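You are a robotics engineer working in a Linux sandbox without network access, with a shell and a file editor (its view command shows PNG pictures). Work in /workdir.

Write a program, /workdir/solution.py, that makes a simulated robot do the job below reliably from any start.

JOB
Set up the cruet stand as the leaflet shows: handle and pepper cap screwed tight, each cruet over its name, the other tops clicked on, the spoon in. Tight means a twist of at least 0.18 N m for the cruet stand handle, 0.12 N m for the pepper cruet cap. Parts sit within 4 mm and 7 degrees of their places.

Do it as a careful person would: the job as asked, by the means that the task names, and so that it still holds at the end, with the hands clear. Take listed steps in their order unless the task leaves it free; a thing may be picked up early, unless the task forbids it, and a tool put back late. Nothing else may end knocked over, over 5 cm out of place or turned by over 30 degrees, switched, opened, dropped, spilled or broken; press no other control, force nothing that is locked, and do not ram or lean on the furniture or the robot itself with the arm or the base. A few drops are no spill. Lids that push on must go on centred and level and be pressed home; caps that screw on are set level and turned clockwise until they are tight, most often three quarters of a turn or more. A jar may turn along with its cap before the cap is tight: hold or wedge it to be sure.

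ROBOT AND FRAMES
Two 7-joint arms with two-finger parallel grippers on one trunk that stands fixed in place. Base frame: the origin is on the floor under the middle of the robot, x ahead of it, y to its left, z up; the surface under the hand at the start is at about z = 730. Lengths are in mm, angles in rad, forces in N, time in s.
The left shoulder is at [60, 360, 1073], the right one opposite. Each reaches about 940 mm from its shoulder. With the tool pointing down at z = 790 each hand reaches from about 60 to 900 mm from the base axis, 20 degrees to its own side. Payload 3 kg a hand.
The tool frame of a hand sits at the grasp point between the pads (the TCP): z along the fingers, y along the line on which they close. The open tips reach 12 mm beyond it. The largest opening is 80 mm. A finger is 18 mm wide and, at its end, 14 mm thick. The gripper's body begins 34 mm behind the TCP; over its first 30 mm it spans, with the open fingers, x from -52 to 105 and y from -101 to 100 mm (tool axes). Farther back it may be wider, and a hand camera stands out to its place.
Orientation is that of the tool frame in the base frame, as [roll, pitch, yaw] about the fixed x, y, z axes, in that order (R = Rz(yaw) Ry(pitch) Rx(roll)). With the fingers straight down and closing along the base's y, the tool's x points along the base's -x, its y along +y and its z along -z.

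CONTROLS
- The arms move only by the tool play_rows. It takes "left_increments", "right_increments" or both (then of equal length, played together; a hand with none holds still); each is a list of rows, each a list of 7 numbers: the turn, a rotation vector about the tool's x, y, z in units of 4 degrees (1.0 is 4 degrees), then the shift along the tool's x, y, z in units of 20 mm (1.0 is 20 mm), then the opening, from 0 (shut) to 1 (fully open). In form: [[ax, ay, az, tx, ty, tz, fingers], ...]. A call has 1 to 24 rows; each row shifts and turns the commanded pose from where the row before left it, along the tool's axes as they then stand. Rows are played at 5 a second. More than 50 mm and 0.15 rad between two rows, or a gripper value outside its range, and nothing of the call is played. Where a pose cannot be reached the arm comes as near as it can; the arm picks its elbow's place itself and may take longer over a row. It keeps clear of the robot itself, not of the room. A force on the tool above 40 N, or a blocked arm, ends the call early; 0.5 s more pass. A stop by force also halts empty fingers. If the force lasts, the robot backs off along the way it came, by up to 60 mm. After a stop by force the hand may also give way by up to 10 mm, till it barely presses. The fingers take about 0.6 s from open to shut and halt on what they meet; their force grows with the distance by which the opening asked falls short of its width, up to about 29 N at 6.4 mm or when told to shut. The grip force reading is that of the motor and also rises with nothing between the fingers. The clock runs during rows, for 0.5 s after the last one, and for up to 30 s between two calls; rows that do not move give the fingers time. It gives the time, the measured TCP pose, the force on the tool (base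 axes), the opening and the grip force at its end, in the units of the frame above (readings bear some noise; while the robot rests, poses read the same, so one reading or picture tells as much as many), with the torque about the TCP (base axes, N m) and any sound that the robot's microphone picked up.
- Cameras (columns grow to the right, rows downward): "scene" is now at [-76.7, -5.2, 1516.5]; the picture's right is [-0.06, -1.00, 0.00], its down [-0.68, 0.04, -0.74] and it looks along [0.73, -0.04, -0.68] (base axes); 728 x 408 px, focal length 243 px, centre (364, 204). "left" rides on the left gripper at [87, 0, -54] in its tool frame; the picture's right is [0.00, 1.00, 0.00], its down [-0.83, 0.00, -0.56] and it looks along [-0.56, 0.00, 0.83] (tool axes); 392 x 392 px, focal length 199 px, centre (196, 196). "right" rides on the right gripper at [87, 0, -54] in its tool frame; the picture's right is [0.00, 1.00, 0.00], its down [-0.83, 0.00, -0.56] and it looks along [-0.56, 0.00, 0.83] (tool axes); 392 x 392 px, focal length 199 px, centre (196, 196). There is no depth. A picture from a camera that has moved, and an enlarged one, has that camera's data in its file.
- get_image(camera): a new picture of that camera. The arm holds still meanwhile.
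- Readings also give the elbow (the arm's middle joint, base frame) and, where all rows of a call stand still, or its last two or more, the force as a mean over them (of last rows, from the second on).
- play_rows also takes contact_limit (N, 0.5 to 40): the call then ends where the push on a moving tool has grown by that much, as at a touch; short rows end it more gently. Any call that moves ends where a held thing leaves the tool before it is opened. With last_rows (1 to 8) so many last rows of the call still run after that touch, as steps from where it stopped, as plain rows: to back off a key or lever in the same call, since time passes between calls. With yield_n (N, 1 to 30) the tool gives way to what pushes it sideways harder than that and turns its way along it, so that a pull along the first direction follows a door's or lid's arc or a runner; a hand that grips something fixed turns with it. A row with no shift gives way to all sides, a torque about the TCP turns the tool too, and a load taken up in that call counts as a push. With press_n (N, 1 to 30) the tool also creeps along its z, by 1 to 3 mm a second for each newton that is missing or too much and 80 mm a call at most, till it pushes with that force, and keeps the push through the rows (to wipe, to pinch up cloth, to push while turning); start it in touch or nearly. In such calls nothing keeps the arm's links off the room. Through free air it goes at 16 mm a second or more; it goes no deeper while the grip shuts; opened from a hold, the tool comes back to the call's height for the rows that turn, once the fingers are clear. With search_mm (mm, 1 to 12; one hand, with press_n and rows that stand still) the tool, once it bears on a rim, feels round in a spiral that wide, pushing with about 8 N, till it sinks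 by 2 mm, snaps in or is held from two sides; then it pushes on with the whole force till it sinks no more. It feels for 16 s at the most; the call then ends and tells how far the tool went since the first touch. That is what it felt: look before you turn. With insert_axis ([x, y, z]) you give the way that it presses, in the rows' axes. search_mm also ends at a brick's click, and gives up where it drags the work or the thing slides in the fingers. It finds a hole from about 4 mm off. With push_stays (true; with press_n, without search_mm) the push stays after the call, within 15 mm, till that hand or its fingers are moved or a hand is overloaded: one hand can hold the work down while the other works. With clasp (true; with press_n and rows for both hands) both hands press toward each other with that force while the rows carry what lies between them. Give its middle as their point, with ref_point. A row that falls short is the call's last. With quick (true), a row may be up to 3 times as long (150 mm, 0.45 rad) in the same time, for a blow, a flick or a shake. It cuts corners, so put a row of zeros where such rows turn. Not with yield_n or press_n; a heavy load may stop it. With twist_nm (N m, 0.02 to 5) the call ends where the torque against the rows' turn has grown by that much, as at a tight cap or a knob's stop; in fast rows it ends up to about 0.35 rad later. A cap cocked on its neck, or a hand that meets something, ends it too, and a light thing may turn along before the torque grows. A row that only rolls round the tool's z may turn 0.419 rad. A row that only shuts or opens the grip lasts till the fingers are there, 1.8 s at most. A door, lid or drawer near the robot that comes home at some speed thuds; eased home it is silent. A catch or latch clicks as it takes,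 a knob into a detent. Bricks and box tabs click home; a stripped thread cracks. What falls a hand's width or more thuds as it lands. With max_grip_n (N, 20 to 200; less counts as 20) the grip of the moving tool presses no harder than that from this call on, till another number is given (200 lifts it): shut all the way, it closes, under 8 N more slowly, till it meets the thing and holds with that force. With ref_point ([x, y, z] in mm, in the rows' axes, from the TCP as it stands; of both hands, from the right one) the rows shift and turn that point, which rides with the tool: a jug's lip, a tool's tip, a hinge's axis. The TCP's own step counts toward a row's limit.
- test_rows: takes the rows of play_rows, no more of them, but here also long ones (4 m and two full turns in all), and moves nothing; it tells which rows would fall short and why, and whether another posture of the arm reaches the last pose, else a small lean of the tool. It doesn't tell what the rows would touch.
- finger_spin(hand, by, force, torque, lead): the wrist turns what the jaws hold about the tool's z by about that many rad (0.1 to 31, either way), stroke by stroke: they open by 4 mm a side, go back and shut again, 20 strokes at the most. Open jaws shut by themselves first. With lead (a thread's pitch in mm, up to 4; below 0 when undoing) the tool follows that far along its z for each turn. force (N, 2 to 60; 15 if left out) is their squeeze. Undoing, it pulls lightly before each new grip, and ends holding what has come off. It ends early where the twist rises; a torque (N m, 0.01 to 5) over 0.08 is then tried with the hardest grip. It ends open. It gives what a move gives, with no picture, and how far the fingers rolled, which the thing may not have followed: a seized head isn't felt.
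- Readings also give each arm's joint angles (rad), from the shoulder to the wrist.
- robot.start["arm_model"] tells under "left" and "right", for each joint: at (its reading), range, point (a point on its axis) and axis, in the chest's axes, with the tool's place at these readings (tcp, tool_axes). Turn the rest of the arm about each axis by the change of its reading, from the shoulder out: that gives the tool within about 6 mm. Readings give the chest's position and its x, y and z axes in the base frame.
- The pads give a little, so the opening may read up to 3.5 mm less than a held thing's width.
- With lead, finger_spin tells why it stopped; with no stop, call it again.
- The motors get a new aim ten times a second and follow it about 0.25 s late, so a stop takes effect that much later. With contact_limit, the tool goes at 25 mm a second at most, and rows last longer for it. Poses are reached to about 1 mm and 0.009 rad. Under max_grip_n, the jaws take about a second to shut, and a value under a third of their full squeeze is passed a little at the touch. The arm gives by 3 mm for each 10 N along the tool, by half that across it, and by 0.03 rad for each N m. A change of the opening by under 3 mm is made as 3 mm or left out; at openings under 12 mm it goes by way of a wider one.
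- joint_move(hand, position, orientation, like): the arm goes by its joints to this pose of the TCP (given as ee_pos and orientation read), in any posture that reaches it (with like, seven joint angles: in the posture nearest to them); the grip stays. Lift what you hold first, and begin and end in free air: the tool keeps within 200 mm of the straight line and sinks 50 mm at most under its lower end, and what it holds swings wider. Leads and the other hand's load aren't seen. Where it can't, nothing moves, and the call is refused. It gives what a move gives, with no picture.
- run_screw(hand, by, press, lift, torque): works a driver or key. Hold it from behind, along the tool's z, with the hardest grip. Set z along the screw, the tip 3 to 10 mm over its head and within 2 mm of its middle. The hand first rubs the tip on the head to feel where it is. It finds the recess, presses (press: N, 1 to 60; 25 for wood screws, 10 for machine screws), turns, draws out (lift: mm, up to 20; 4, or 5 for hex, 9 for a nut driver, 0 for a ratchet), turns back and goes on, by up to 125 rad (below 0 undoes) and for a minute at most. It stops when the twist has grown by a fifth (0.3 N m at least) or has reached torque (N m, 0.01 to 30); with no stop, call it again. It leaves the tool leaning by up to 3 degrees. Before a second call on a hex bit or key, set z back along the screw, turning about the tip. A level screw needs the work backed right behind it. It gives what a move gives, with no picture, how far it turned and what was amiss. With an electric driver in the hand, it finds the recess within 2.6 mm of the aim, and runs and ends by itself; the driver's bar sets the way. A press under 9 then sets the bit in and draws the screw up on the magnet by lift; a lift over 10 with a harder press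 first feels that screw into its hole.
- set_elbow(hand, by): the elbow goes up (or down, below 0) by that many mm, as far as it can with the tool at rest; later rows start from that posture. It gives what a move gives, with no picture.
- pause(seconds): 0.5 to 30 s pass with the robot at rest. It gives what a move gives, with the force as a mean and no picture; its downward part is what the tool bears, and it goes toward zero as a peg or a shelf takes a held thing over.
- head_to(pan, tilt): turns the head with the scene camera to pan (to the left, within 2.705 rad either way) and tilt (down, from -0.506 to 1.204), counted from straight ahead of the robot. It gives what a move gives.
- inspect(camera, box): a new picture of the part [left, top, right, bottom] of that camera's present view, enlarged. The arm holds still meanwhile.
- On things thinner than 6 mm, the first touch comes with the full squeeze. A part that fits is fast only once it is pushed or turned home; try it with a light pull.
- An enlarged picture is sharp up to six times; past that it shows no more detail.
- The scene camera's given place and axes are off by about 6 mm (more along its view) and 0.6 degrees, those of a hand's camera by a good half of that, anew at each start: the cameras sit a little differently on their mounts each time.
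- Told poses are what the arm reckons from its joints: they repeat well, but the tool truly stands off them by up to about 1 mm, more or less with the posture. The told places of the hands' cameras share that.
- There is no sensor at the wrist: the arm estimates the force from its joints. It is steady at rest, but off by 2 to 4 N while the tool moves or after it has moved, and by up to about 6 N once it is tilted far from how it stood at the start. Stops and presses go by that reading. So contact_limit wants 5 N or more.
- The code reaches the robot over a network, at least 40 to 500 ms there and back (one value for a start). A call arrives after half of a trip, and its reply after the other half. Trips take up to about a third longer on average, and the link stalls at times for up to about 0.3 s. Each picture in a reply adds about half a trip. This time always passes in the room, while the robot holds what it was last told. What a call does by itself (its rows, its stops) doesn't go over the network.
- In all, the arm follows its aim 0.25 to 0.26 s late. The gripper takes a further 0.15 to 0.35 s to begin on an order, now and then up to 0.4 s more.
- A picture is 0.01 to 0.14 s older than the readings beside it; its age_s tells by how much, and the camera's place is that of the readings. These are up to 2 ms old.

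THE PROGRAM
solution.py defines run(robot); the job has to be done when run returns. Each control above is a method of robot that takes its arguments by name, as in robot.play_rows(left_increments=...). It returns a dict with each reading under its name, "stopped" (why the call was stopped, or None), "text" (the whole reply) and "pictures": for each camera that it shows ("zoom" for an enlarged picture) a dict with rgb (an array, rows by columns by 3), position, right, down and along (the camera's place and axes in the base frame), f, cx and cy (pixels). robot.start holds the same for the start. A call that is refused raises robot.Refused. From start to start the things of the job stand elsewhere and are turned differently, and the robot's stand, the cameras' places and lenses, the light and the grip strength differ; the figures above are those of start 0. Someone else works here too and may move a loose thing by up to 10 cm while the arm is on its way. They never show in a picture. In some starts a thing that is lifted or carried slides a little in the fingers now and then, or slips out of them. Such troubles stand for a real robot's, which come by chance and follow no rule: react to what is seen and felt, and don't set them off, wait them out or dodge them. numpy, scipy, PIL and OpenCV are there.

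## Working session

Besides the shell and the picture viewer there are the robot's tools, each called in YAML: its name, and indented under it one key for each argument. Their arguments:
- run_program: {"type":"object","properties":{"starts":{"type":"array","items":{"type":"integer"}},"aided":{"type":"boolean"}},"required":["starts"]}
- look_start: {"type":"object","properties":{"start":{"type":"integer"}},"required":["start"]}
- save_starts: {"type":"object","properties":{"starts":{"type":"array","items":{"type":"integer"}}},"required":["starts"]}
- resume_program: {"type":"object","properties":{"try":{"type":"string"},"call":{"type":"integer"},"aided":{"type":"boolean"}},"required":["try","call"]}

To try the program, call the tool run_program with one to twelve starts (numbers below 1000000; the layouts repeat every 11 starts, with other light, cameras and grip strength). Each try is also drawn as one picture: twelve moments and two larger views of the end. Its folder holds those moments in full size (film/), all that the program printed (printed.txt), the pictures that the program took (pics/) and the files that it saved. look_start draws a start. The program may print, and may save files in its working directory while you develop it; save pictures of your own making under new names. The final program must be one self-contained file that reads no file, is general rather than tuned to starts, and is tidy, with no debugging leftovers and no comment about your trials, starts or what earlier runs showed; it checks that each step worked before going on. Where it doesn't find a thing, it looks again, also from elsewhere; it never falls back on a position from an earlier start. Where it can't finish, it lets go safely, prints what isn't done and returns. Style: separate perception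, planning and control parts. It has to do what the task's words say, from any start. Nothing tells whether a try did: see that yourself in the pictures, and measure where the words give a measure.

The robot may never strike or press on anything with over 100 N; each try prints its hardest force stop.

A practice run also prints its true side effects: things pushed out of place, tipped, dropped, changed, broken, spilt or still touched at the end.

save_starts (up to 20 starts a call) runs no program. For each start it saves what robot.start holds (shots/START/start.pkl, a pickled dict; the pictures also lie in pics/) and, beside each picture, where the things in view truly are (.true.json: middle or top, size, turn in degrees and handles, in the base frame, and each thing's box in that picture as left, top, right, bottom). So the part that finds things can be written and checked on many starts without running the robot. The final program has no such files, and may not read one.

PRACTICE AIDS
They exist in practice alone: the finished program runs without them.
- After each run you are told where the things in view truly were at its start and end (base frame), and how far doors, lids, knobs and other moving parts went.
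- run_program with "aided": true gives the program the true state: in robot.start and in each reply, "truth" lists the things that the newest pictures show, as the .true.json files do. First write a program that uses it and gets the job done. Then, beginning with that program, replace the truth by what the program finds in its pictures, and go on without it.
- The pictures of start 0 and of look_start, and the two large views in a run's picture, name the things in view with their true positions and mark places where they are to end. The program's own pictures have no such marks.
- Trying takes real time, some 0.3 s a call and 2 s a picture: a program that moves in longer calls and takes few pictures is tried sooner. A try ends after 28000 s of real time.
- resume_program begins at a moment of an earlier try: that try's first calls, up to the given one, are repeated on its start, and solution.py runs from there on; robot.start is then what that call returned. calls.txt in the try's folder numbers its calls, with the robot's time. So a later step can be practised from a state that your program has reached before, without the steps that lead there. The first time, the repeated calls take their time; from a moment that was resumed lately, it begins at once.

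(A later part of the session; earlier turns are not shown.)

```bash
cd /workdir && cat tmp/t40.py; cat dev/bench.py; cat dev/tail.py; cat dev/build.py
```

```text
exec(open('dev/bench.py').read())
def views(r):
    Lg=logged(r); ks=sorted(Lg); s=scene_of(Lg[ks[-1]]); V=[]
    for k in ks[:4]:
        late=[Lg[j] for j in ks if Lg[j]['hand']==Lg[k]['hand']][-1]
        V.append(view_of({**Lg[k],'error':late['error'],'gain':late['gain']}))
    return s,V
def model(lean,length,width=420,foot=190):
    return Shape(Block((0,-width/2,0),(1,width/2,length),CREAM,shift(-96.5,0,0)@turn(Y,lean)),Block((-96.5,-width/2,0),(foot-96.5,width/2,1),CREAM))
if __name__=='sol' and len(sys.argv)<2:
  D=[views(r) for r in ('037_start121','036_start116','037_start123')]
  for lean in (16,20,24,28):
    out=[]
    for length in (300,310,320,330,340):
        M=model(lean,length); out.append(' '.join('%.2f'%fit(Body(M,s.poses['leaflet']),V,[],LEVEL,(10,)+FAR).support for s,V in D))
    print(lean,' | '.join(out),flush=True)
# study pairs of logged runs, with the true poses of the loose parts that they show
import sys,re; sys.argv=['x']+sys.argv[1:]; exec(open('dev/ov.py').read())
def pairs_of(run):
    d=sorted(glob.glob(f'/workdir/runs/{run}*'))[-1]; out=[]; cur=None
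    for l in open(d+'/log.txt'):
        if l.startswith('study '): cur=[l[6:].split(' [')[0]]
        elif l.startswith('survey'): cur=None
        elif cur and l.startswith('    look'):
            cur.append(int(l.split()[1]))
            if len(cur)==3: out.append(tuple(cur)); cur=None
    return out
def true_of(s,n,V,t):
    part=s.parts[n]; B=s.things(n); best=None
    if n=='pepper cruet' and part is not PARTS[n]: return None
    for az in range(0,360,20) if t['tilt']%180>3 or not part.shape.is_round else [0]:
        R=turn(UP,az)@turn(X,t['tilt']); p=placed(R,t['centre']-carry(R,part.shape.centre))
        f=fit(Body(part.shape,p),V,B,(1.5,1.5,1,1e-4,1e-4,25),(4,2.5,1.5,1))
        if np.linalg.norm(carry(f.pose,part.shape.centre)-t['centre'])<3.5 and (best is None or merit(f)>merit(best)): best=f
    return best
def cases(run):
    f=f'/workdir/tmp/bench_{run}.pkl'; Lg=logged(run)
    if not os.path.exists(f):
        out=[]; had=set()
        for name,a,b in pairs_of(run):
            s=scene_of(Lg[a]); V=[view_of(Lg[k]) for k in (a,b)]
            if name not in s.poses: continue
            for n in s.loose():
                t=Lg[a]['truth'].get(tname(n))
                if not t or np.linalg.norm(t['centre']-s.centre(name))>90: continue
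                key=(n,tuple(t['centre']),n==name and a)
                if key in had: continue
                had.add(key); best=true_of(s,n,V,t)
                if best: out.append((n,a,b,best.pose,best.support,n==name))
        pickle.dump(out,open(f,'wb'))
    return Lg,pickle.load(open(f,'rb'))
RUNS=['035_start111','035_start112','035_start113','035_start114']+['036_start%d'%k for k in range(115,121)]


# ---- development only
import pickle, time, base64, traceback, zlib
RESUME = None
_L = open("log.txt", "a"); _S = {"n": 0, "truth": {}, "views": [], "t0": time.time()}
TRUE={'base':'cruet stand base','frame':'cruet ring frame','handle':'cruet stand handle','pepper cap':'pepper cruet cap','mustard lid':'mustard cruet lid','spoon':'mustard spoon','board':'green baize board','leaflet':'cruet stand leaflet'}
np.set_printoptions(suppress=True, linewidth=200, precision=1)
def note(*a): print(*a, file=_L, flush=True)
def desc(T):
    z=T[:3,2]; lean=angle_between(z,-UP); az=heading(z) if lean>3 else heading(-T[:3,0]); return '%s az%.0f l%.0f r%d'%(T[:3,3],az,lean,180*(T[2,0]>0.06))
_STD=("stopped","text","clock","pictures","truth","chest position","chest axes","head pan, tilt","arm_model")
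_call = Link.__call__
def _logged(self, name, **k):
    _S["n"] += 1
    try: r = _call(self, name, **k)
    except Refusal as e: note("   ", _S["n"], "REFUSED", e, np.array(k["position"]) if name == "joint_move" else "", np.array(k.get("like", []))); _S["n"] -= 1; raise
    for t in r.get("truth", []): _S["truth"][t["name"]] = (t, _S["n"])
    extra = {a: b for a, b in r.items() if a not in _STD and not a.startswith(("left_", "right_")) and "joints allow" not in a and "stops so far" not in a and "stopped in" not in a}
    h = k.get("hand") or k.get("camera") or next((a[:-11] for a in k if a.endswith("_increments")), None)
    if name in ("play_rows", "joint_move", "finger_spin"):
        R = self.readings; T = pose_of(Rotation.from_euler("xyz", R[h + "_orientation"]).as_matrix(), R[h + "_ee_pos"])
        o = {a: b for a, b in k.items() if a in ("press_n", "contact_limit", "twist_nm", "search_mm")}
        note("   ", _S["n"], name[:5], h[0], len(k.get(h + "_increments", [])), o or "", desc(T), "F", np.array(R[h + "_ft_force"]), "Mz", R[h + "_moment"][2], "w", R[h + "_gripper_width"], "q", np.array(R[h + "_joint angles"])[3:], (r["stopped"] or "").replace("the force on the tool changed by as much as was asked", "touch").replace("stopped in ", "").split("; the commanded")[0][:200], extra or "")
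    elif extra and name != "inspect" and (name != "test_rows" or any("short" in a for a in extra)): note("   ", _S["n"], name, str(extra)[:260])
    return r
Link.__call__ = _logged
_look = Arm.look
def _looked(self, point, radius, load=None):
    v = _look(self, point, radius, load); v.n = _S["n"]; sc = _S["job"].scene
    pic = {a: b for a, b in self.link.readings["pictures"]["zoom"].items() if a != "rgb"}
    _S["views"].append(dict(n=v.n, hand=self.hand, pic=pic, tool=v.tool, width=self.width, error=self.camera.error, gain=self.camera.gain, mount=self.camera.mount, poses=dict(sc.poses), held=sc.held and tuple(sc.held), on=list(sc.on_stand), capped=(sc.parts["pepper cruet"] is CAPPED) + 2 * (sc.parts["pepper cruet"] is LOOSELY_CAPPED), truth={a: b[0] for a, b in _S["truth"].items() if b[1] == v.n}))
    pickle.dump(_S["views"], open("views.pkl", "wb")); note("    look", v.n, "pic", len(_S["views"]))
    return v
Arm.look = _looked
def err(sc, name):
    t = _S["truth"].get(TRUE.get(name, name))
    if name not in sc.poses: return "-"
    P = sc.poses[name]; c = carry(P, PARTS[name].shape.centre); tilt = angle_between(P[:3, 2], UP)
    if not t: return "%s t%.0f" % (c, tilt)
    return "err %s t%.0f/%.0f y%.0f/%.0f@%d" % (c - t[0]["centre"], tilt, t[0]["tilt"], heading(P[:3, 0]), t[0]["yaw"], _S["n"] - t[1])
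_fit = fit
def fit(*a, **k):
    _S["fit2"] = _S.get("fit"); _S["fit"] = _fit(*a, **k); return _S["fit"]
def _wrap(cls, m, after=None):
    f = getattr(cls, m)
    def g(self, *a, **k):
        if not after: note(m, *[x if isinstance(x, str) else "%s %s %s -> %s" % (x.name, x.hand, desc(x.source), x.target is not None and desc(x.target)) for x in a if isinstance(x, (str, Move))], "[%.0fs]" % (time.time() - _S["t0"]))
        r = f(self, *a, **k)
        if after and (t := after(self, r, *a)): note("  ", m, t)
        return r
    setattr(cls, m, g)
_wrap(Scene, "notice_strays", lambda s, r, *a: str(s.on_stand))
for m in ("study", "check_seat", "reach_for", "recover", "put_down", "insert", "press_home", "let_go", "survey", "calibrate", "find_stand"): _wrap(Handler, m)
_wrap(Scene, "find", lambda s, r, n, *a: "%s %s s%.2f %s" % (n, r, s.supports.get(n, 0), err(s, n)))
_wrap(Scene, "looks_otherwise", lambda s, r, *a: "TRUE" * bool(r))
_wrap(Scene, "refit", lambda s, r, n, *a: "%s %s s%.2f %s" % (n, r, _S["fit"].support, err(s, n)))
_wrap(Scene, "is_seated", lambda s, r, n, *a: "%s %s s%.2f seen %.0f off %s %.1f %s" % (n, r, _S["fit"].support, _S["fit"].seen, _S["fit"].pose[:3, 3] - s.seat(n)[:3, 3], apart(s.parts[n].shape, _S["fit"].pose, s.seat(n)), err(s, n)))
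_wrap(Scene, "track", lambda s, r, n, v, *a: "%s %s %d views s%.2f/%.2f seen %.0f/%.0f %s" % (n, r, len(v), _S["fit2"].support, _S["fit"].support, _S["fit2"].seen, _S["fit"].seen, err(s, n)))
_wrap(Scene, "track_host", lambda s, r, n, *a: "%s %s" % (r, err(s, n)) if n in s.on_stand[1:] else "")
_wrap(Scene, "find_stand", lambda s, r, *a: "%s %s" % (r, err(s, "base")))
_wrap(Scene, "refit_held", lambda s, r, *a: "%s%s s%.2f seen %.0f %s in tool %s lean %.1f" % (s.held.name, " SLID" * (s.held.taken is s.held.grip), r.support, r.seen, err(s, s.held.name), s.held.grip[:3, 3], np.degrees(np.arctan2(s.held.grip[0, 2], -s.held.grip[2, 2]))))
_steps = Job.steps
def _marked(self):
    def mark(goal, step):
        def go(*a):
            h = self.handler; sc = self.scene
            state = dict(n=_S["n"], start=_S["start"], job={a: b for a, b in vars(self).items() if a not in ("handler", "scene", "planner")}, parked=h.parked,
                         scene={a: b for a, b in vars(sc).items() if a not in ("parts", "held")}, held=sc.held and tuple(sc.held), capped=(sc.parts["pepper cruet"] is CAPPED) + 2 * (sc.parts["pepper cruet"] is LOOSELY_CAPPED),
                         arms={a: (b.opening, vars(b.camera)) for a, b in h.arms.items()})
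            pickle.dump(state, open("state%d.pkl" % _S["n"], "wb")); note("=====", goal, a, "call", _S["n"], "[%.0fs]" % (time.time() - _S["t0"]))
            try: return step(*a)
            except Mishap as e: note("!!!!! MISHAP", e); raise
        return goal, go
    return dict(mark(*s) for s in _steps(self).items())
Job.steps = _marked
OFFSET = None
if OFFSET:
    _aim = Handler.aim
    Handler.aim = lambda self, *a: shift(OFFSET) @ _aim(self, *a)
def run(robot):
    if RESUME:
        st = pickle.loads(zlib.decompress(base64.b64decode(RESUME))); robot.start.update(st["start"]); _S["n"] = st["n"]
    _S["start"] = {"arm_model": robot.start["arm_model"], "chest position": robot.start["chest position"], "pictures": {h: {**robot.start["pictures"][h], "rgb": [0] * 392} for h in HANDS}}
    job = _S["job"] = Job(robot)
    if RESUME:
        vars(job).update(st["job"]); job.done = set(job.done) if isinstance(job.done, set) else set(list(_steps(job))[:len(job.done)]); vars(job.scene).update(st["scene"]); job.scene.held = st["held"] and Held(*st["held"]); job.handler.parked = st["parked"]
        if st["capped"]: job.scene.parts["pepper cruet"] = [0, CAPPED, LOOSELY_CAPPED][st["capped"]]
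        for a, (o, c) in st["arms"].items(): job.handler.arms[a].opening = o; vars(job.handler.arms[a].camera).update(c)
    try: job.run()
    except SystemExit: pass
    note("END [%.0fs]" % (time.time() - _S["t0"]))
import sys,glob,base64,zlib
src=''.join(open(f).read() for f in sorted(glob.glob('/workdir/src/[a-y]_*.py')))
if sys.argv[1:2]!=['final']:
    tail=open('/workdir/dev/tail.py').read()
    if sys.argv[1:]:
        f=glob.glob(f'/workdir/runs/*{sys.argv[1]}*/state{sys.argv[2]}.pkl')[0]
        tail=tail.replace('RESUME = None','RESUME = %r'%base64.b64encode(zlib.compress(open(f,'rb').read())).decode())
    src+=tail
compile(src,'solution.py','exec'); open('/workdir/solution.py','w').write(src)
```

```bash
cd /workdir && cat src/d_planning.py
```

```text
# =============================================================================
# Planning
# =============================================================================

HANDS = {"left": 1, "right": -1}
AMPLE, TIGHT = 12.0, 2.5    # gaps between the robot and other things: plenty, and the least
PLAY = 5.0                  # gap between an open finger and the thing that it takes or leaves
RUN_UP = 50.0               # the open hand comes and goes this far along its fingers
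DROPS = (3.0, 10.0)         # how far above the board a thing may be let go: as a rule, and at most
CAP_GRIP, CAP_STROKE = 75.0, 110.0      # the fingers' height on the pepper cruet, and their turn
ARM_RADII = np.array([50, 55, 62, 62, 58, 58, 62])


class Kinematics:
    """The postures of one arm, in closed form for a row of angles of its last joint."""

    UPPER, FORE, BEND, OFFSET, HAND = 316.0, 384.0, 82.5, 88.0, 207.0

    def __init__(self, start, hand):
        model = self.model = start["arm_model"][hand]
        self.chest = shift(start["chest position"])
        self.shoulder = carry(self.chest, model["point"][0])
        self.limits = np.array(model["range"])
        self.signs = np.where((np.arange(7) % 2 == 0) & (hand == "left"), -1, 1)

    def tool_at(self, joints):
        model, pose = self.model, self.chest
        for axis, change, point in zip(model["axis"], joints - model["at"], model["point"]):
            pose = pose @ turn(axis, np.degrees(change), point)
        return pose @ pose_of(np.transpose(model["tool_axes"]), model["tcp"])

    def room(self, joints):
        return np.minimum(joints - self.limits[:, 0], self.limits[:, 1] - joints).min(-1)

    def postures(self, tools, count):
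        """Joint angles, room to the joints' limits, wrist, elbow and wrist axis of each."""
        def inner(a, b):
            return dot(a, b)[..., None]

        def swing(a, b, axis):
            return np.arctan2(inner(np.cross(a, b), axis), inner(a, b))

        x, y, z, tcp = (tools[:, None, :3, i] for i in range(4))
        q7 = np.linspace(*self.limits[6], count + 2)[None, 1:-1, None] * self.signs[6]
        side = np.sin(q7) * y - np.cos(q7) * x
        wrist = tcp - self.HAND * z - self.OFFSET * side - self.shoulder
        upper, fore = np.hypot(self.UPPER, self.BEND), np.hypot(self.FORE, self.BEND)
        stretch = (inner(wrist, wrist) - upper ** 2 - fore ** 2) / (2 * upper * fore)
        q4 = (np.arccos(np.clip(stretch, -1, 1)) + np.arctan2(self.BEND, self.UPPER)
              + np.arctan2(self.BEND, self.FORE))
        along = self.FORE + self.UPPER * np.cos(q4) + self.BEND * np.sin(q4)
        across = self.BEND * np.cos(q4) - self.UPPER * np.sin(q4) - self.BEND
        cosine = along / np.hypot(inner(wrist, z), inner(wrist, side))
        wrist_axis, found = np.cross(side, z), []
        for flip in (1, -1):
            q6 = np.arctan2(inner(wrist, side), inner(wrist, z))
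            q6 = (q6 + flip * np.arccos(np.clip(cosine, -1, 1)) + 1.5) % (2 * np.pi) - 1.5
            forearm = np.cos(q6) * z + np.sin(q6) * side
            normal = (wrist - along * forearm) / across
            elbow_axis = np.cross(forearm, normal)
            arm = np.cos(q4) * forearm - np.sin(q4) * normal
            q1, q2 = np.arctan2(arm[..., 1:2], arm[..., :1]), np.arccos(np.clip(arm[..., 2:], -1, 1))
            elbow = self.UPPER * arm + self.BEND * np.cross(elbow_axis, arm)
            for q1, q2 in ((q1, q2), (q1 - np.pi * np.sign(q1), -q2)):
                q3 = swing(np.concatenate([-np.sin(q1), np.cos(q1), 0 * q1], -1), elbow_axis, arm)
                q5 = swing(elbow_axis, wrist_axis, forearm)
                joints = np.concatenate([q1, q2, q3, q4, q5, q6, q7 + 0 * q1], -1) * self.signs
                room = np.minimum(self.room(joints), q4[..., 0] - 0.55)
                found.append((joints, np.where(np.maximum(stretch, cosine)[..., 0] < 1, room, -1),
                              wrist + self.shoulder, elbow + self.shoulder, wrist_axis))
        return [np.concatenate(field, 1) for field in zip(*found)]

    def best(self, tools, near=None, count=36):
        """The easiest posture for each tool pose: its joints, its room and balls round the arm."""
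        tools = np.reshape(tools, (-1, 4, 4))
        joints, room, wrist, elbow, axis = self.postures(tools, count)
        strain = (np.abs(joints) @ [0.2, 0, 0.2, 0, 0.08, 0, 0] - 3 * np.minimum(room, 0.4)
                  - elbow[..., 2] / 500 + 20 * (room < 0.05))
        if near is not None:
            strain += 0.3 * np.abs(joints - near).sum(-1)
        pick = np.arange(len(tools)), strain.argmin(1)
        wrist, elbow, axis = wrist[pick], elbow[pick], axis[pick]
        balls = np.stack([*(tools[:, :3, 3] - back * tools[:, :3, 2] for back in (195, 245)),
                          wrist + 30 * axis, wrist - 30 * axis,
                          *(wrist + (elbow - wrist) * part for part in (0.2, 0.4, 0.7))], 1)
        return joints[pick], room[pick], balls

    def keeps_posture(self, joints, start, end):
        """Whether the joints can go smoothly along a straight way, and have room at its end."""
        for choices, room in zip(*self.postures(subdivide([start, end], 40, 8), 72)[:2]):
            steps = np.where(room > 0.05, np.abs(choices - joints).max(-1), np.inf)
            if steps.min() > 0.6:
                return False
            joints = choices[(steps - 0.5 * np.minimum(room, 0.4)).argmin()]
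        return self.room(joints) > min(0.25, self.best(end)[1][0] - 0.05)


def gripper_points():
    """Points on the shut gripper, the side to which each opens, and the extra room it needs."""
    palm, finger = (np.concatenate([carry(s.place, s.surface(spacing)) for s in shape.solids])
                    for shape, spacing in ((PALM, 15), (FINGER, 6)))
    palm, finger = palm[PALM.distance(palm) > -1], finger[FINGER.distance(finger) > -1]
    side = np.repeat([0, 1, -1], [len(palm), len(finger), len(finger)])
    return np.vstack([palm, finger, finger * (1, -1, 1)]), side, 4.0 * (side == 0)


HAND_POINTS, HAND_SIDES, HAND_SLACK = gripper_points()


def least_gaps(points, slack, bodies):
    """For each row of points, the least gap to the bodies; the flat ground may come nearer."""
    flat = np.float32(points).reshape(-1, 3)
    slack, columns = np.broadcast_to(slack, points.shape[:-1]).ravel(), flat.T.copy()
    gaps, reach = np.full(len(flat), AMPLE), slack.max() + AMPLE
    low, high = columns.min(1), columns.max(1)
    for shape, pose in bodies:
        corners = carry(pose, shape.corners)
        start, end = corners.min(0) - reach, corners.max(0) + reach
        if (start < high).all() and (end > low).all():
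            near = np.flatnonzero((columns[2] < end[2]) & (columns[1] > start[1]) & (
                columns[1] < end[1]) & (columns[0] > start[0]) & (columns[0] < end[0]))
            found = shape.distance(carry(inverse(pose), flat[near])) - slack[near]
            gaps[near] = np.minimum(gaps[near], found + 1.5 * (shape in (BOARD, TABLE)))
    return gaps.reshape(points.shape[:-1]).min(-1)


def hand_gaps(tools, openings, bodies):
    """The least gap between the gripper and the bodies, for each tool pose."""
    halves, gaps = np.broadcast_to(openings, len(tools)) / 2, np.empty(len(tools))
    for i in range(0, len(tools), 200):
        batch = slice(i, i + 200)
        points = HAND_POINTS + np.multiply.outer(np.outer(halves[batch], HAND_SIDES), Y)
        gaps[batch] = least_gaps(carry(tools[batch], points), HAND_SLACK, bodies)
    return gaps


Grasps = namedtuple("Grasps", "tool width cost")        # the tool's pose in the part's frame
Station = namedtuple("Station", "pose lift")            # a part at rest, and its way up from there
Access = namedtuple("Access", "cost tool joints")       # for each grasp and side, at a station
Move = namedtuple("Move", "name hand width source target station", defaults=(None, None))
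STRAIGHT_UP = np.outer([20, 50, 90], UP)


def grasps_of(part):
    """The ways to hold a part between the pads with nothing else of the gripper touching it."""
    found = []
    for low, high, radius in part.bands:
        line = np.outer(np.arange(low, high, 0.25), UP)
        spots = [(0, 3), (0, 7)] + [(0, 9), (4, 8), (-4, 8)] * (high - low < 25)
        spots += [(0, 10), (6.5, 10), (-6.5, 10), (7, 5), (-7, 5)] * (high - low < 12)
        heights = np.linspace(low, high, 2 * max(1, round((high - low) / 16)) + 1)[1::2]
        for height, lean, roll, (across, along) in product(heights, range(0, 170, 10), (0, 180), spots):
            tool = shift(0, 0, height) @ pointing(0, lean, roll) @ shift(-across, 0, -along)
            on_pad = carry(inverse(tool), line)
            touch = 0.25 * ((np.abs(on_pad[:, 0]) < 8.5) & (np.abs(on_pad[:, 2] - 3) < 8.5)).sum()
            if touch >= 4.5:
                found.append((tool, 2 * radius, 5 / touch + 0.04 * np.hypot(across, along - 3)
                              + (0.5 + 1.2 * (40 < lean < 140)) * (roll == 0)
                              + abs(height - part.shape.centre[2] - 10) / 150))
    for roll, across, along in product((0, 180), (-4, 0, 4), (3, 7)) if part.length else ():
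        found.append((shift(0, 0, part.length / 2) @ turn(X, 90) @ turn(Y, 90) @ turn(UP, roll)
                      @ shift(across, 0, -along), part.length, 1.5 + 0.04 * abs(across)))
    grasps = Grasps(*map(np.array, zip(*found)))
    itself = [Body(part.shape, turn(UP, -part.spins[0]))]
    fitting = hand_gaps(grasps.tool, grasps.width + 2, itself) > 0.3
    for back in (0, 8, 16, 30):
        fitting &= hand_gaps(drawn_back(grasps.tool, back), grasps.width + 2 * PLAY, itself) > 2
    return selected(grasps, fitting)


def presses_of(part):
    """The ways to push on a part's top with the shut fingers: by their ends, edge or side."""
    leans, top = np.array([0, 20, 35, 50, 70, 90]), shift(0, 0, part.shape.points[:, 2].max())
    tools = [top @ pointing(0, lean, 180) @ shift(9 * (lean > 0), 0, -4 if lean == 90 else -12)
             for lean in leans]
    return Grasps(np.array(tools), np.full(len(leans), 2.0), 3.0 * (leans % 90 > 0))


def seat_station(part, host, post):
    """A part's seat on its host; the way up leads away from the stand's post, under the handle."""
    pose = host @ part.seat
    away = (pose[:3, 3] - post) * (1, 1, 0)
    aside = 30 * unit(away) * (np.linalg.norm(away) > 10)
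    return Station(pose, np.array([part.depth / 2 * UP, (part.depth + 6) * UP, *(
        aside + (part.depth + rise) * UP for rise in (16, 50, 90, 130))]))


def carried_along(part, tool, old, new):
    """The tool pose for the same grasp once a part is known to be at a new pose."""
    spin, period = heading((inverse(new) @ old)[:3, 0]), part.spins[1] - part.spins[0]
    if period >= 90:
        spin = period * round(spin / period)
    return new @ turn(UP, spin) @ inverse(old) @ tool


def from_above(cruet):
    """The right hand's pose on the pepper cap at the start of a stroke."""
    return placed(pointing(70, 0), cruet[:3, 3] + CAP_GRIP * UP)


def side_grip(cruet):
    """The left hand's pose on the body of the lifted pepper cruet."""
    return drawn_back(placed(pointing(-75, 105), carry(cruet, 18 * UP)), 3)


def looking_at(camera, point, attitude, distance, aim=(0, -0.18)):
    """The tool pose that shows a point at a distance, at a place in the picture (focal lengths)."""
    mount = attitude @ camera.mount
    return placed(attitude, point - distance * mount[:3, :3] @ unit([*aim, 1]) - mount[:3, 3])


def calibration_poses(camera, side, point):
    views = [(-20, 30, 180, 260), (-85, 40, 180, 270), (15, 55, 180, 270),
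             (0, 35, 180, 340, (0.6, -0.3)), (0, 35, 180, 340, (-0.6, -0.3)), (-30, 5, 180, 260),
             (-70, 10, 0, 300), (0, 0, 0, 300)]
    return [looking_at(camera, point, pointing(side * azimuth, lean, roll), *rest)
            for azimuth, lean, roll, *rest in views]


def overview_poses(camera, point):
    """Pairs of tool poses that show a point from above, the closest first."""
    for lean, distance in ((32, 330), (42, 360), (50, 420), (20, 360)):
        for middle in (0, 0.25, -0.25):
            yield [looking_at(camera, point, pointing(0, lean, 180), distance, (middle + aside, -0.18))
                   for aside in (-0.25, 0.25)]


class Planner:
    """Chooses hands, grasps, put-down spots, viewpoints and the ways between them."""

    def __init__(self, start):
        self.arms = {hand: Kinematics(start, hand) for hand in HANDS}
        self.known_grasps, self.shunned = {}, []

    def grasps(self, part):
        if part.shape not in self.known_grasps:
            self.known_grasps[part.shape] = grasps_of(part)
        return self.known_grasps[part.shape]

    def strain(self, hand, tools, bodies):
        """An arm's cost and joints at tool poses; no cost is higher than out of reach or blocked."""
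        joints, room, balls = self.arms[hand].best(tools, count=12)
        gaps = least_gaps(balls, ARM_RADII, bodies)
        cost = 4 * np.maximum(0.4 - room, 0) + 0.05 * (AMPLE - gaps)
        for other, tool in self.shunned:
            alike = np.linalg.norm((tools - tool)[:, :3] * (1, 1, 1, 0.02), axis=(1, 2)) < 0.6
            cost += 3 * alike * (other == hand)
        return np.where((room > 0.1) & (gaps > TIGHT), cost, np.inf), joints

    def access(self, part, grasps, station, bodies, wanted=True):
        """How well each hand can take a part from a station, or leave it there, with each grasp."""
        tools = station.pose @ turn(UP, part.spins) @ grasps.tool[:, None]
        count, tools = tools.shape[:2], tools.reshape(-1, 4, 4)
        widths = np.repeat(grasps.width, count[1])
        gaps = np.where(np.repeat(wanted & (grasps.width > 0), count[1]) & (tools[:, 2, 2] < 0.3)
                        & (np.abs(tools[:, 2, 1]) < 0.75), AMPLE, 0)
        itself = [Body(part.shape, station.pose)]
        stages = [(back, 0 * UP, []) for back in (0, 15, 32)]
        stages += [(RUN_UP, rise * UP, itself) for rise in (0, 40, 85)]
        stages += [(0, offset, []) for offset in station.lift]
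        for back, offset, more in stages:
            live = np.flatnonzero(gaps > TIGHT)
            gaps[live] = np.minimum(gaps[live], hand_gaps(
                shift(offset) @ drawn_back(tools[live], back), widths[live] + 2 * PLAY, bodies + more))
        live, found = np.flatnonzero(gaps > TIGHT), {}
        movable = [body for body in bodies if body.shape is not HOLDERS]
        live = live[hand_gaps(tools[live], widths[live] - 2, movable) > 1]
        for hand in HANDS:
            cost, joints = np.full(len(tools), np.inf), np.zeros((len(tools), 7))
            if len(live):
                strain, joints[live] = self.strain(hand, tools[live], bodies)
                above, _ = self.strain(hand, raised(drawn_back(tools[live], RUN_UP), 100), [])
                cost[live] = (6 / gaps[live] + 3 * np.abs(tools[live, 2, 1]) + 0.5 * tools[live, 2, 2]
                              + strain + above / 2)
            found[hand] = Access(*(a.reshape(count + a.shape[1:]) for a in (cost, tools, joints)))
        return found

    @staticmethod
    def link(name, grasps, source, target, station):
        """The cheapest move with one hand and one grasp between two stations, if there is any."""
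        least, move = np.inf, None
        for hand in source:
            a, b = source[hand], target[hand]
            costs = (grasps.cost[:, None, None] + a.cost[:, :, None] + b.cost[:, None]
                     + 0.2 * np.linalg.norm(a.joints[:, :, None] - b.joints[:, None], axis=-1))
            i, j, k = np.unravel_index(costs.argmin(), costs.shape)
            if costs[i, j, k] < least:
                least = costs[i, j, k]
                move = Move(name, hand, grasps.width[i], a.tool[i, j], b.tool[i, k], station)
        return move

    @staticmethod
    def spots(part, board, bodies, liking):
        """Stations on free parts of the board; `liking` scores places."""
        shape, things = part.shape, [body for body in bodies if body.shape not in (BOARD, TABLE)]
        places = carry(board, [(x, y, BOARD_THICKNESS) for x in range(-110, 111, 10)
                               for y in range(-320, 321, 10)])
        room = np.min([thing.shape.distance(carry(inverse(thing.pose), places + 8 * UP))
                       for thing in things], 0) - np.hypot(*shape.points.T[:2]).max()
        for drop, tilt in product(DROPS, part.tilts):
            if drop > DROPS[0] and not tilt % 180:
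                continue
            score = np.where(room > AMPLE, np.minimum(room, 60) + liking(places), -np.inf)
            for _ in range(6):
                place = places[score.argmax()]
                if not np.isfinite(score.max()):
                    break
                score[np.linalg.norm(places - place, axis=1) < 50] = -np.inf
                for azimuth in range(0, 360, 45 if tilt % 180 else 360):
                    pose = shift(place) @ turn(UP, azimuth) @ turn(X, tilt) @ shift(-shape.centre)
                    pose = lowered(shape, pose, place[2] + drop)
                    on_board = np.abs(carry(inverse(board) @ pose, shape.corners)) < BOARD.solids[0].half
                    if gap(Body(shape, pose), things) > AMPLE and (on_board[:, :2].all() or not tilt):
                        yield Station(pose, STRAIGHT_UP)

    def departure(self, name, scene, bodies):
        """The grasps for a part, and the hands' access to it where it is now."""
        part, pose, held = scene.parts[name], scene.poses[name], scene.held
        grasps = self.grasps(part)
        if held:
            tool = turn(UP, -part.spins[0]) @ inverse(held.grip)
            grasps = joined([grasps, Grasps(tool[None], [held.width], [0])])
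            cost = np.append(np.full(len(grasps.cost) - 1, np.inf), 0)[:, None]
            tools = np.tile(pose @ inverse(held.grip), (len(cost), 1, 1, 1))
            joints = self.arms[held.hand].best(tools[0])[0]
            return grasps, {held.hand: Access(cost, tools, joints[None])}
        others = [body for body in bodies if body.shape not in (BOARD, TABLE, HOLDERS, LEAFLET)]
        rest = gap(Body(part.shape, pose), others)
        free = all(gap(Body(part.shape, raised(pose, rise)), others) > min(rest, 0) - 1.5
                   for rise in (5, 12, 25))
        return grasps, self.access(part, grasps, Station(pose, STRAIGHT_UP), bodies, free)

    def transfer(self, name, scene, stations, ignored=(), at_once=True):
        """The next move that takes a part to one of the stations, at once or by way of a spot."""
        part, bodies = scene.parts[name], scene.obstacles(name, *ignored)
        grasps, source = self.departure(name, scene, bodies)
        usable = np.any([np.isfinite(access.cost).any(1) for access in source.values()], 0)
        if not usable.any():
            return None
        for station in stations * at_once:
            move = self.link(name, grasps, source, self.access(part, grasps, station, bodies, usable),
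                             station)
            if move:
                return move
        target = self.access(part, grasps, stations[0], bodies)
        if not any(np.isfinite(access.cost).any() for access in target.values()):
            return None
        board = scene.poses["board"]
        for spot in self.spots(part, board, bodies,
                               lambda places: -np.abs(places[:, 1]) / 8 - places[:, 0] / 12):
            move = self.link(name, grasps, source, self.access(part, grasps, spot, bodies, usable), spot)
            rest = Station(lowered(part.shape, spot.pose, board[2, 3] + BOARD_THICKNESS), spot.lift)
            if move and self.link(name, grasps, self.access(part, grasps, rest, bodies), target, None):
                return move
        return None

    def clearing(self, name, scene, *places):
        """A move that takes a part to a spot away from some places."""
        def liking(spots):
            distances = np.linalg.norm(spots[:, None] - np.array(places), axis=-1).min(1)
            return np.minimum(distances, 190) - np.abs(spots[:, 1]) / 10 - spots[:, 0] / 4

        spots = list(self.spots(scene.parts[name], scene.poses["board"], scene.obstacles(name), liking))
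        return self.transfer(name, scene, spots) if spots else None

    def next_move(self, name, scene, stations):
        """A move toward the stations, or else one that clears the way for it."""
        move = self.transfer(name, scene, stations)
        if move:
            return move
        places = scene.centre(name), stations[0].pose[:3, 3]
        distances = {other: np.linalg.norm(scene.centre(other) - places, axis=1).min()
                     for other in scene.loose() if other != name}
        near = [other for other in sorted(distances, key=distances.get) if distances[other] < 170]
        for count in range(1, len(near) + 1):
            if self.transfer(name, scene, stations, near[:count]):
                return next(filter(None, (self.clearing(other, scene, *places)
                                          for other in near[count - 1::-1])), None)
        return None

    def pressing(self, name, scene, station):
        """The move that pushes a seated top home with the shut fingers."""
        presses = presses_of(scene.parts[name])
        access = self.access(scene.parts[name], presses, station, scene.obstacles(name))
        return self.link(name, presses, access, access, station)

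    def hemmed_in(self, scene):
        """The loose parts that will be hard to get at once the stand is built up to their turn."""
        future = copy(scene)
        future.poses = dict(scene.poses)
        for name in [name for name in ORDER if name in future.loose()]:
            bodies = future.obstacles(name)
            if name != "handle" and "handle" in future.poses:
                bodies.append(Body(PARTS["handle"].shape, future.poses["handle"] @ turn(UP, -35)))
            grasps, source = self.departure(name, future, bodies)
            if sum((grasps.cost[:, None] + access.cost < 5).sum() for access in source.values()) < 3:
                yield name
            if scene.parts[name].host in future.poses:
                future.poses[name] = future.seat(name)

    def open_above(self, pose, scene):
        """Whether the pepper cruet, at a pose, stands where the right hand can turn a cap on it."""
        tools = from_above(pose) @ turn(UP, np.linspace(0, CAP_STROKE, 6))
        return pose[2, 2] > 0.99 and self.workable(
            "right", [*tools, raised(tools[0], 135), raised(tools[-1], 135)], 44,
            scene.obstacles("pepper cruet", "pepper cap")).all()

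    def capping_spots(self, scene):
        """Stations for the pepper cruet that are open above, best to the right of the stand."""
        best = scene.centre("base") + (-90, -160, 0)
        spots = self.spots(scene.parts["pepper cruet"], scene.poses["board"],
                           scene.obstacles("pepper cruet"),
                           lambda places: -np.linalg.norm(places - best, axis=1) / 3)
        return [spot for spot in spots if self.open_above(spot.pose, scene)]

    def meeting(self, grip, bodies):
        """Where the right hand holds the cruet up, and where the left hand then takes its body."""
        for place in ((600, -60, 1010), (540, -60, 1010), (540, -60, 1070), (600, -60, 1090)):
            upper = placed(pointing(60, 0), place)
            lower = side_grip(upper @ grip)
            if self.workable("left", [drawn_back(lower, back) for back in (0, 70, 150)], 70, bodies).all():
                return upper
        return None

    def escape(self, hand, tool, opening, bodies, load, post):
        """The freest way up and away from where a hand is."""
        aside, back = shift(30 * unit((tool[:3, 3] - post) * (1, 1, 0))), drawn_back(tool, RUN_UP)
        ways = [[back, raised(back, 60)]] * (not load) + [[raised(tool, 90)]]
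        ways += [[raised(tool, rise), *(aside @ raised(tool, rise + more) for more in (10, 50))]
                 for rise in (5, 20, 46)]
        return max(ways, key=lambda way: np.minimum(6, self.gaps_along(
            hand, subdivide([tool, *way], 6, 8), opening, bodies, load)).min().round())

    def gaps_along(self, hand, tools, opening, bodies, load=None):
        """The least gap that arm, gripper and load leave to the bodies at each of the tool poses."""
        balls = self.arms[hand].best(tools, count=12)[2]
        gaps = np.minimum(hand_gaps(tools, opening, bodies), least_gaps(balls, ARM_RADII, bodies))
        if load:
            gaps = np.minimum(gaps, least_gaps(
                carry(tools @ load.pose, load.shape.points[::5]), 0, bodies))
        return gaps

    def crossings(self, hand, start, end, opening, bodies, load):
        """Ways up, across and down between two tool poses that keep clear, the lowest first."""
        low = min(start[2, 3], end[2, 3])
        for height in np.arange(low, max(low, TABLE_HEIGHT + 370) + 60, 30):
            way = [raised(pose, max(height - pose[2, 3], 0)) for pose in (start, end)]
            if self.gaps_along(hand, subdivide(way[:1] + way, 20, 8), opening, bodies, load).min() > 9:
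                yield way + [end]

    def staging(self, hand, tool):
        """A pose high up, near the robot and easy to reach, where an arm may change its posture."""
        (x, y, z), side = tool[:3, 3], HANDS[hand]
        poses = placed(tool, [(min(x, 570), side * max(side * y, least), max(z, TABLE_HEIGHT + 370))
                              for least in (-30, 60, 150, 240)])
        return poses[np.minimum(self.arms[hand].best(poses)[1], 0.25).argmax()]

    def stops(self, hand, start, end, scene):
        """High and free tool poses, with their joints, on the way from one posture to another."""
        for joints in np.linspace(start, end, 8)[1:-1]:
            tool = self.arms[hand].tool_at(joints)
            tool = raised(tool, max(TABLE_HEIGHT + 330 - tool[2, 3], 0))
            if self.gaps_along(hand, tool[None], 80, scene.obstacles(), scene.load(hand))[0] > 9:
                yield tool, joints

    def workable(self, hand, tools, opening, bodies):
        """Which of the tool poses an arm reaches with plenty of room."""
        tools = np.array(tools)
        return np.isfinite(self.strain(hand, tools, bodies)[0]) & (hand_gaps(tools, opening, bodies) > 9)
```

```bash
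cd /workdir && cat src/e_control.py src/g_job.py
```

```text
# =============================================================================
# Control
# =============================================================================

class Mishap(Exception):
    """A step did not go as planned."""


class Refusal(Mishap):
    """The robot would not carry out a call."""


class Link:
    """The robot's calls, its latest readings and what it has heard."""

    def __init__(self, robot):
        self.robot, self.readings, self.sounds = robot, dict(robot.start), ""

    def __call__(self, name, **arguments):
        try:
            reply = getattr(self.robot, name)(**arguments)
        except self.robot.Refused as refusal:
            raise Refusal(f"{name} was refused: {refusal}") from refusal
        self.readings.update(reply)
        self.sounds += str(reply.get("heard", ""))
        return reply


class Arm:
    """One arm with its gripper and its camera.  Moves start from the measured pose."""

    def __init__(self, link, hand):
        self.link, self.hand, self.opening = link, hand, 80.0
        self.camera = Camera(link.readings["pictures"][hand], self.tool)

    def reading(self, name):
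        return np.array(self.link.readings[f"{self.hand}_{name}"])

    @property
    def tool(self):
        return pose_of(Rotation.from_euler("xyz", self.reading("orientation")).as_matrix(),
                       self.reading("ee_pos"))

    @property
    def joints(self):
        return self.reading("joint angles")

    @property
    def width(self):
        return float(self.reading("gripper_width"))

    @property
    def empty(self):
        return self.width < 1.5

    def rows(self, poses):
        rows = []
        for a, b in zip([self.tool, *poses], poses):
            move, spin = step_between(a, b)
            rows.append([*(np.degrees(spin) / 4).tolist(), *(move @ a[:3, :3] / 20).tolist(),
                         self.opening / 80])
        return rows

    def play(self, rows, **options):
        """Plays rows till one of the calls is stopped, and gives the last reply."""
        for i in range(0, len(rows), 24):
            reply = self.link("play_rows", **{f"{self.hand}_increments": rows[i:i + 24]}, **options)
            if "left the tool" in (reply["stopped"] or ""):
                raise Mishap(f"the {self.hand} hand lost what it held")
            if reply["stopped"]:
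                break
        return reply

    def stay(self, count, **options):
        return self.play(self.rows([self.tool] * count), **options)

    def can_follow(self, way):
        rows = self.rows(subdivide([self.tool, *way], 400, 90))
        reply = self.link("test_rows", **{f"{self.hand}_increments": rows})
        return f"{self.hand} hand would fall short" not in reply

    def try_way(self, way, step=25, angle=7, **options):
        """Goes along a chain of poses by steps of that size, as far as it gets."""
        return self.play(self.rows(subdivide([self.tool, *way], step, angle)), **options)

    def follow(self, way, step=25, angle=7, **options):
        reply = self.try_way(way, step, angle, **options)
        move, spin = step_between(self.tool, way[-1])
        if np.linalg.norm(move) > 10 or np.linalg.norm(spin) > 0.1:
            raise Mishap(f"the {self.hand} hand fell short: {reply['stopped'] or 'out of reach'}")

    def feel(self, pose):
        """Creeps toward a pose till the tool bears on something, and tells whether it does."""
        return bool(self.try_way([pose], 2, contact_limit=6)["stopped"])

    def swing(self, pose, joints=None):
        """Goes to a pose by the joints, and tells whether the robot found a way."""
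        angles = Rotation.from_matrix(pose[:3, :3]).as_euler("xyz")
        posture = {} if joints is None else {"like": joints.tolist()}
        try:
            reply = self.link("joint_move", hand=self.hand, position=pose[:3, 3].tolist(),
                              orientation=angles.tolist(), **posture)
        except Refusal:
            return False
        if reply["stopped"]:
            raise Mishap(f"the {self.hand} arm was stopped: {reply['stopped']}")
        self.rest()
        return True

    def rest(self, seconds=0.5):
        self.link("pause", seconds=seconds)

    def open_to(self, opening):
        if opening != self.opening:
            self.opening = float(min(opening, 80))
            self.stay(3)

    def shut_on(self, width):
        self.open_to(0)
        self.rest()
        self.check_width(width)

    def check_width(self, width):
        if not -4.5 < self.width - width < 2.5:
            raise Mishap(f"the {self.hand} grip is {self.width:.0f} mm wide instead of {width:.0f}")

    def downward(self):
        return (-self.tool[2, :3]).tolist()

    def press(self, force, count=8, **options):
        """Pushes straight down; the next move has to be a retreat."""
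        return self.stay(count, press_n=force, insert_axis=self.downward(), **options)

    def click(self):
        """Presses a top home, harder and harder, and tells whether it was heard to snap."""
        for force in (14, 24, 30, 30):
            if "snap" not in self.link.sounds:
                self.press(force)
        self.press(1)
        return "snap" in self.link.sounds

    def twist(self, angle, step, **options):
        """Turns a downward tool clockwise round its own axis."""
        count = int(abs(angle) / step + 0.99) or 1
        return self.play([[0, 0, angle / count / 4, 0, 0, 0, self.opening / 80]] * count, **options)

    def stroke(self, width, angle):
        """Grips, turns under a light push and opens again; tells whether the twist rose."""
        opening = self.opening
        self.shut_on(width)
        self.press(10, 4)
        reply = self.twist(angle, 7.5, press_n=10, twist_nm=0.3)
        self.open_to(opening)
        self.follow([raised(self.tool, 8)])
        return "torque" in (reply["stopped"] or "")

    def torque(self):
        self.rest(1)
        return self.reading("moment")[2]

    def spin(self, torque):
        """Screws on what the open fingers surround, and tells whether the twist rose."""
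        reply = self.link("finger_spin", hand=self.hand, by=9.0, force=25, torque=torque, lead=4.0)
        self.opening = self.width
        return "twist" in (reply["stopped"] or "")

    def twist_home(self, width, torque, push=0):
        """Turns a seated thread on by small steps toward a torque, and gives the torque reached.

        That is what the reading falls by as the fingers open, which is free of the joints' friction.
        """
        opening, pushing = self.opening, dict(press_n=push, push_stays=True) if push else {}
        self.shut_on(width)
        self.twist(1, 0.25, **pushing)
        slack = self.torque()
        for _ in range(7):
            self.twist(2, 1, **pushing)
            held = self.torque()
            if held - slack > torque:
                break
        if push:
            self.press(1)
        self.open_to(opening)
        return held - self.torque()

    def look(self, point, radius, load=None):
        """An enlarged picture of what lies within a radius of a point."""
        self.rest()
        local = carry(inverse(self.tool @ self.camera.mount @ self.camera.error), point)
        scale, size = self.camera.f / max(local[2], 20), self.camera.size
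        half = np.clip(1.1 * scale * radius, size / 12, size / 2)
        middle = np.clip(size / 2 + scale * local[:2], half, size - half)
        reply = self.link("inspect", camera=self.hand, box=np.r_[middle - half, middle + half].tolist())
        return View(self.camera, reply["pictures"]["zoom"], self.tool, self.width, load)



# =============================================================================
# The job
# =============================================================================

HANDLE_TWIST, CAP_TWIST = 0.18, 0.12    # N m asked for
SURE, SPARE = 0.05, 0.10                # N m on top: what has to be read, and what is aimed at
BOW_GRIP, BOW_WIDTH = 109.0, 7.6        # height of the fingers on the handle, and its thickness
HANDLE_TURN = 1095.0                    # about how far its thread runs
CAP_WIDTH, CRUET_WIDTH = 34.0, 38.0
ATTEMPTS = 4


class Job:
    """The steps in their order; one that fails its check is tried again."""

    def __init__(self, robot):
        self.handler = Handler(robot)
        self.scene, self.planner = self.handler.scene, self.handler.planner
        self.done, self.failures = set(), Counter()

    def steps(self):
        steps = {"find the things": self.look_round, "make room": self.make_room}
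        for name in ORDER:
            steps[f"mount the {name}"] = partial(self.mount, name)
            if name == "handle":
                steps.update({"tighten the handle": self.tighten_handle,
                              "set the cap on": self.set_cap_on, "tighten the cap": self.tighten_cap})
            if name in TOPS:
                steps[f"click the {name} on"] = partial(self.click_on, name)
        return {**steps, "check the stand": self.review}

    def look_round(self):
        self.handler.get_bearings(self.failures["find the things"] % 3)
        self.handler.survey(SEARCH_ORDER)

    def make_room(self):
        """Brings forward what the stand would hem in later."""
        handler, scene = self.handler, self.scene
        for name in list(self.planner.hemmed_in(scene)):
            views = handler.study(name)
            move = self.planner.clearing(name, scene, scene.centre("base"))
            if move:
                handler.pick_up(move, views)
                handler.put_down(move)

    def seat_of(self, name):
        scene, part = self.scene, self.scene.parts[name]
        return [seat_station(part, scene.poses[part.host], scene.centre("base"))]

    def set_on(self, name):
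        """Takes a part to its seat, gets it in, lets go and checks that it stays."""
        handler = self.handler
        move = handler.bring(name, partial(self.seat_of, name))
        if not (handler.insert(move, 1.6, CLEAR_EVIDENCE) or handler.insert(move, 3.0, SOME_EVIDENCE)):
            raise Mishap(f"the {name} would not go on")
        arm = handler.arms[move.hand]
        if name in TOPS and arm.click():
            self.done.add(f"click the {name} on")
        handler.let_go(arm)
        handler.check_seat(arm, name)

    def mount(self, name):
        self.set_on(name)
        self.scene.on_stand.append(name)

    def click_on(self, name):
        """For a top that did not snap while it was held."""
        move = self.planner.pressing(name, self.scene, *self.seat_of(name))
        if not (move and self.handler.press_home(move)):
            raise Mishap(f"the {name} was not heard to snap")

    def over_bow(self):
        """The right hand's pose on the handle's bow, with room in the wrist for a stroke."""
        azimuth = wrap(heading(self.scene.poses["handle"][:3, 0]) - 115, 180) + 115
        return azimuth, placed(pointing(azimuth, 0), self.scene.seat("handle")[:3, 3] + BOW_GRIP * UP)

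    def tighten_handle(self):
        """Turns the bow from above, stroke by stroke, and by small steps once it may be seated."""
        handler, scene, arm = self.handler, self.scene, self.handler.arm("right")
        arm.open_to(62)
        azimuth, tool = self.over_bow()
        handler.travel(arm, raised(tool, 40), *(tool @ turn(UP, np.linspace(0, azimuth + 50, 4))))
        if not scene.track("base", [handler.look(arm, scene.centre("base"), 90)]):
            raise Mishap("the stand is no longer where it was")
        ahead, rose, torque = HANDLE_TURN, False, 0
        while torque < HANDLE_TWIST + SURE:
            if ahead < -HANDLE_TURN:
                raise Mishap("the handle did not get tight")
            azimuth, tool = self.over_bow()
            arm.twist(wrap(heading(-arm.tool[:3, 0]) - 70) + 70 - azimuth, 20)
            arm.follow([tool], 8, contact_limit=8)
            if rose or -60 < ahead < 3:
                torque = arm.twist_home(BOW_WIDTH, HANDLE_TWIST + SPARE, 15)
                print("handle", torque, ahead)
                rose = torque > 0.08
            else:
                rose = arm.stroke(BOW_WIDTH, min(180, azimuth + 50, ahead if ahead > 0 else 180))
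            ahead -= max(wrap(azimuth - heading(-arm.tool[:3, 0]) - 90) + 90, 20 * rose)
            scene.poses["handle"] = placed(turn(UP, heading(arm.tool[:3, 0])), scene.seat("handle")[:3, 3])
        scene.poses["handle"] = raised(scene.poses["handle"], -3)
        arm.follow([raised(arm.tool, 40)], 15)

    def stand_free(self):
        """Gets the pepper cruet to stand where a hand can work on it from above; gives pictures."""
        handler, scene, name = self.handler, self.scene, "pepper cruet"
        for _ in range(3):
            views = handler.study(name)
            if self.planner.open_above(scene.poses[name], scene):
                return views
            handler.put_down(handler.bring(name, partial(self.planner.capping_spots, scene)))
        raise Mishap("the pepper cruet does not stand free")

    def set_cap_on(self):
        self.stand_free()
        self.set_on("pepper cap")
        self.scene.parts["pepper cruet"] = LOOSELY_CAPPED
        del self.scene.poses["pepper cap"]

    def lift_by_cap(self):
        """Gives the cap its first turn with the right hand, and holds the cruet up by it."""
        handler, scene, name = self.handler, self.scene, "pepper cruet"
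        arm, views = handler.arms["right"], self.stand_free()
        tool = handler.reach_for(Move(name, "right", CAP_WIDTH, from_above(scene.poses[name])), views)
        arm.stroke(CAP_WIDTH, CAP_STROKE)
        tool = placed(arm.tool, tool[:3, 3] - UP)
        arm.follow([tool], 4)
        handler.lift(arm, name, CAP_WIDTH, tool)
        meeting = self.planner.meeting(scene.held.grip, scene.obstacles())
        if meeting is None:
            raise Mishap("the hands have no room to meet")
        handler.travel(arm, meeting)
        handler.check_load(arm)

    def screw_cap(self):
        """Screws the cap home while the left hand holds the cruet; the right one takes it back."""
        arm, scene = self.handler.arms["right"], self.scene
        try:
            for _ in range(4):
                arm.open_to(CAP_WIDTH + 2 * PLAY)
                arm.spin(CAP_TWIST + SPARE)
                scene.parts["pepper cruet"] = CAPPED
                torque = arm.twist_home(CAP_WIDTH, CAP_TWIST + SPARE)
                print("cap", torque)
                if torque > CAP_TWIST + SURE:
                    return self.done.add("tighten the cap")
            raise Mishap("the cap did not get tight")
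        finally:
            arm.open_to(0)
            arm.rest()
            scene.hold("pepper cruet", "right", CAP_WIDTH, inverse(arm.tool) @ scene.poses["pepper cruet"])

    def tighten_cap(self):
        """Tightens the cap between both hands, since the light cruet would turn along with it."""
        handler, scene, name = self.handler, self.scene, "pepper cruet"
        left, right = handler.arms["left"], handler.arms["right"]
        self.lift_by_cap()
        grip = side_grip(scene.poses[name])
        away = raised(drawn_back(grip, 200), 50)
        left.open_to(70)
        handler.swing(left, away, grip)
        handler.parked.discard("left")
        try:
            left.follow([drawn_back(grip, 70)])
            left.follow([grip], 5, contact_limit=8)
            left.open_to(0)
            left.rest()
            if left.empty and not right.empty:
                scene.uncap()
                self.done.remove("set the cap on")
            left.check_width(CRUET_WIDTH)
            self.screw_cap()
        finally:
            left.open_to(70)
            left.try_way([drawn_back(left.tool, 70), away])
            handler.park("left")
        handler.check_load(right)
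        handler.put_down(self.planner.transfer(name, scene, self.seat_of(name), at_once=False)
                         or self.planner.clearing(name, scene, scene.centre("base")))

    def review(self):
        self.handler.find_stand()
        if len(self.scene.on_stand) <= len(ORDER):
            raise Mishap("a part has left its place")

    def open_goals(self):
        """The steps that are not done yet, or have come undone."""
        for name in set(ORDER) - set(self.scene.on_stand):
            self.done -= {f"mount the {name}", f"tighten the {name}"}
        return [goal for goal in self.steps() if goal not in self.done]

    def run(self):
        troubled = False
        while goals := self.open_goals():
            if self.failures[goals[0]] >= ATTEMPTS or self.failures.total() >= 4 * ATTEMPTS:
                print("Not done:", "; ".join(goals))
                break
            try:
                if troubled:
                    self.handler.recover()
                else:
                    self.steps()[goals[0]]()
                    self.done.add(goals[0])
                troubled = False
            except Mishap as mishap:
                print(f"While trying to {goals[0]}: {mishap}.")
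                troubled = True
                self.failures[goals[0]] += 1
        self.handler.retire()


def run(robot):
    Job(robot).run()
```

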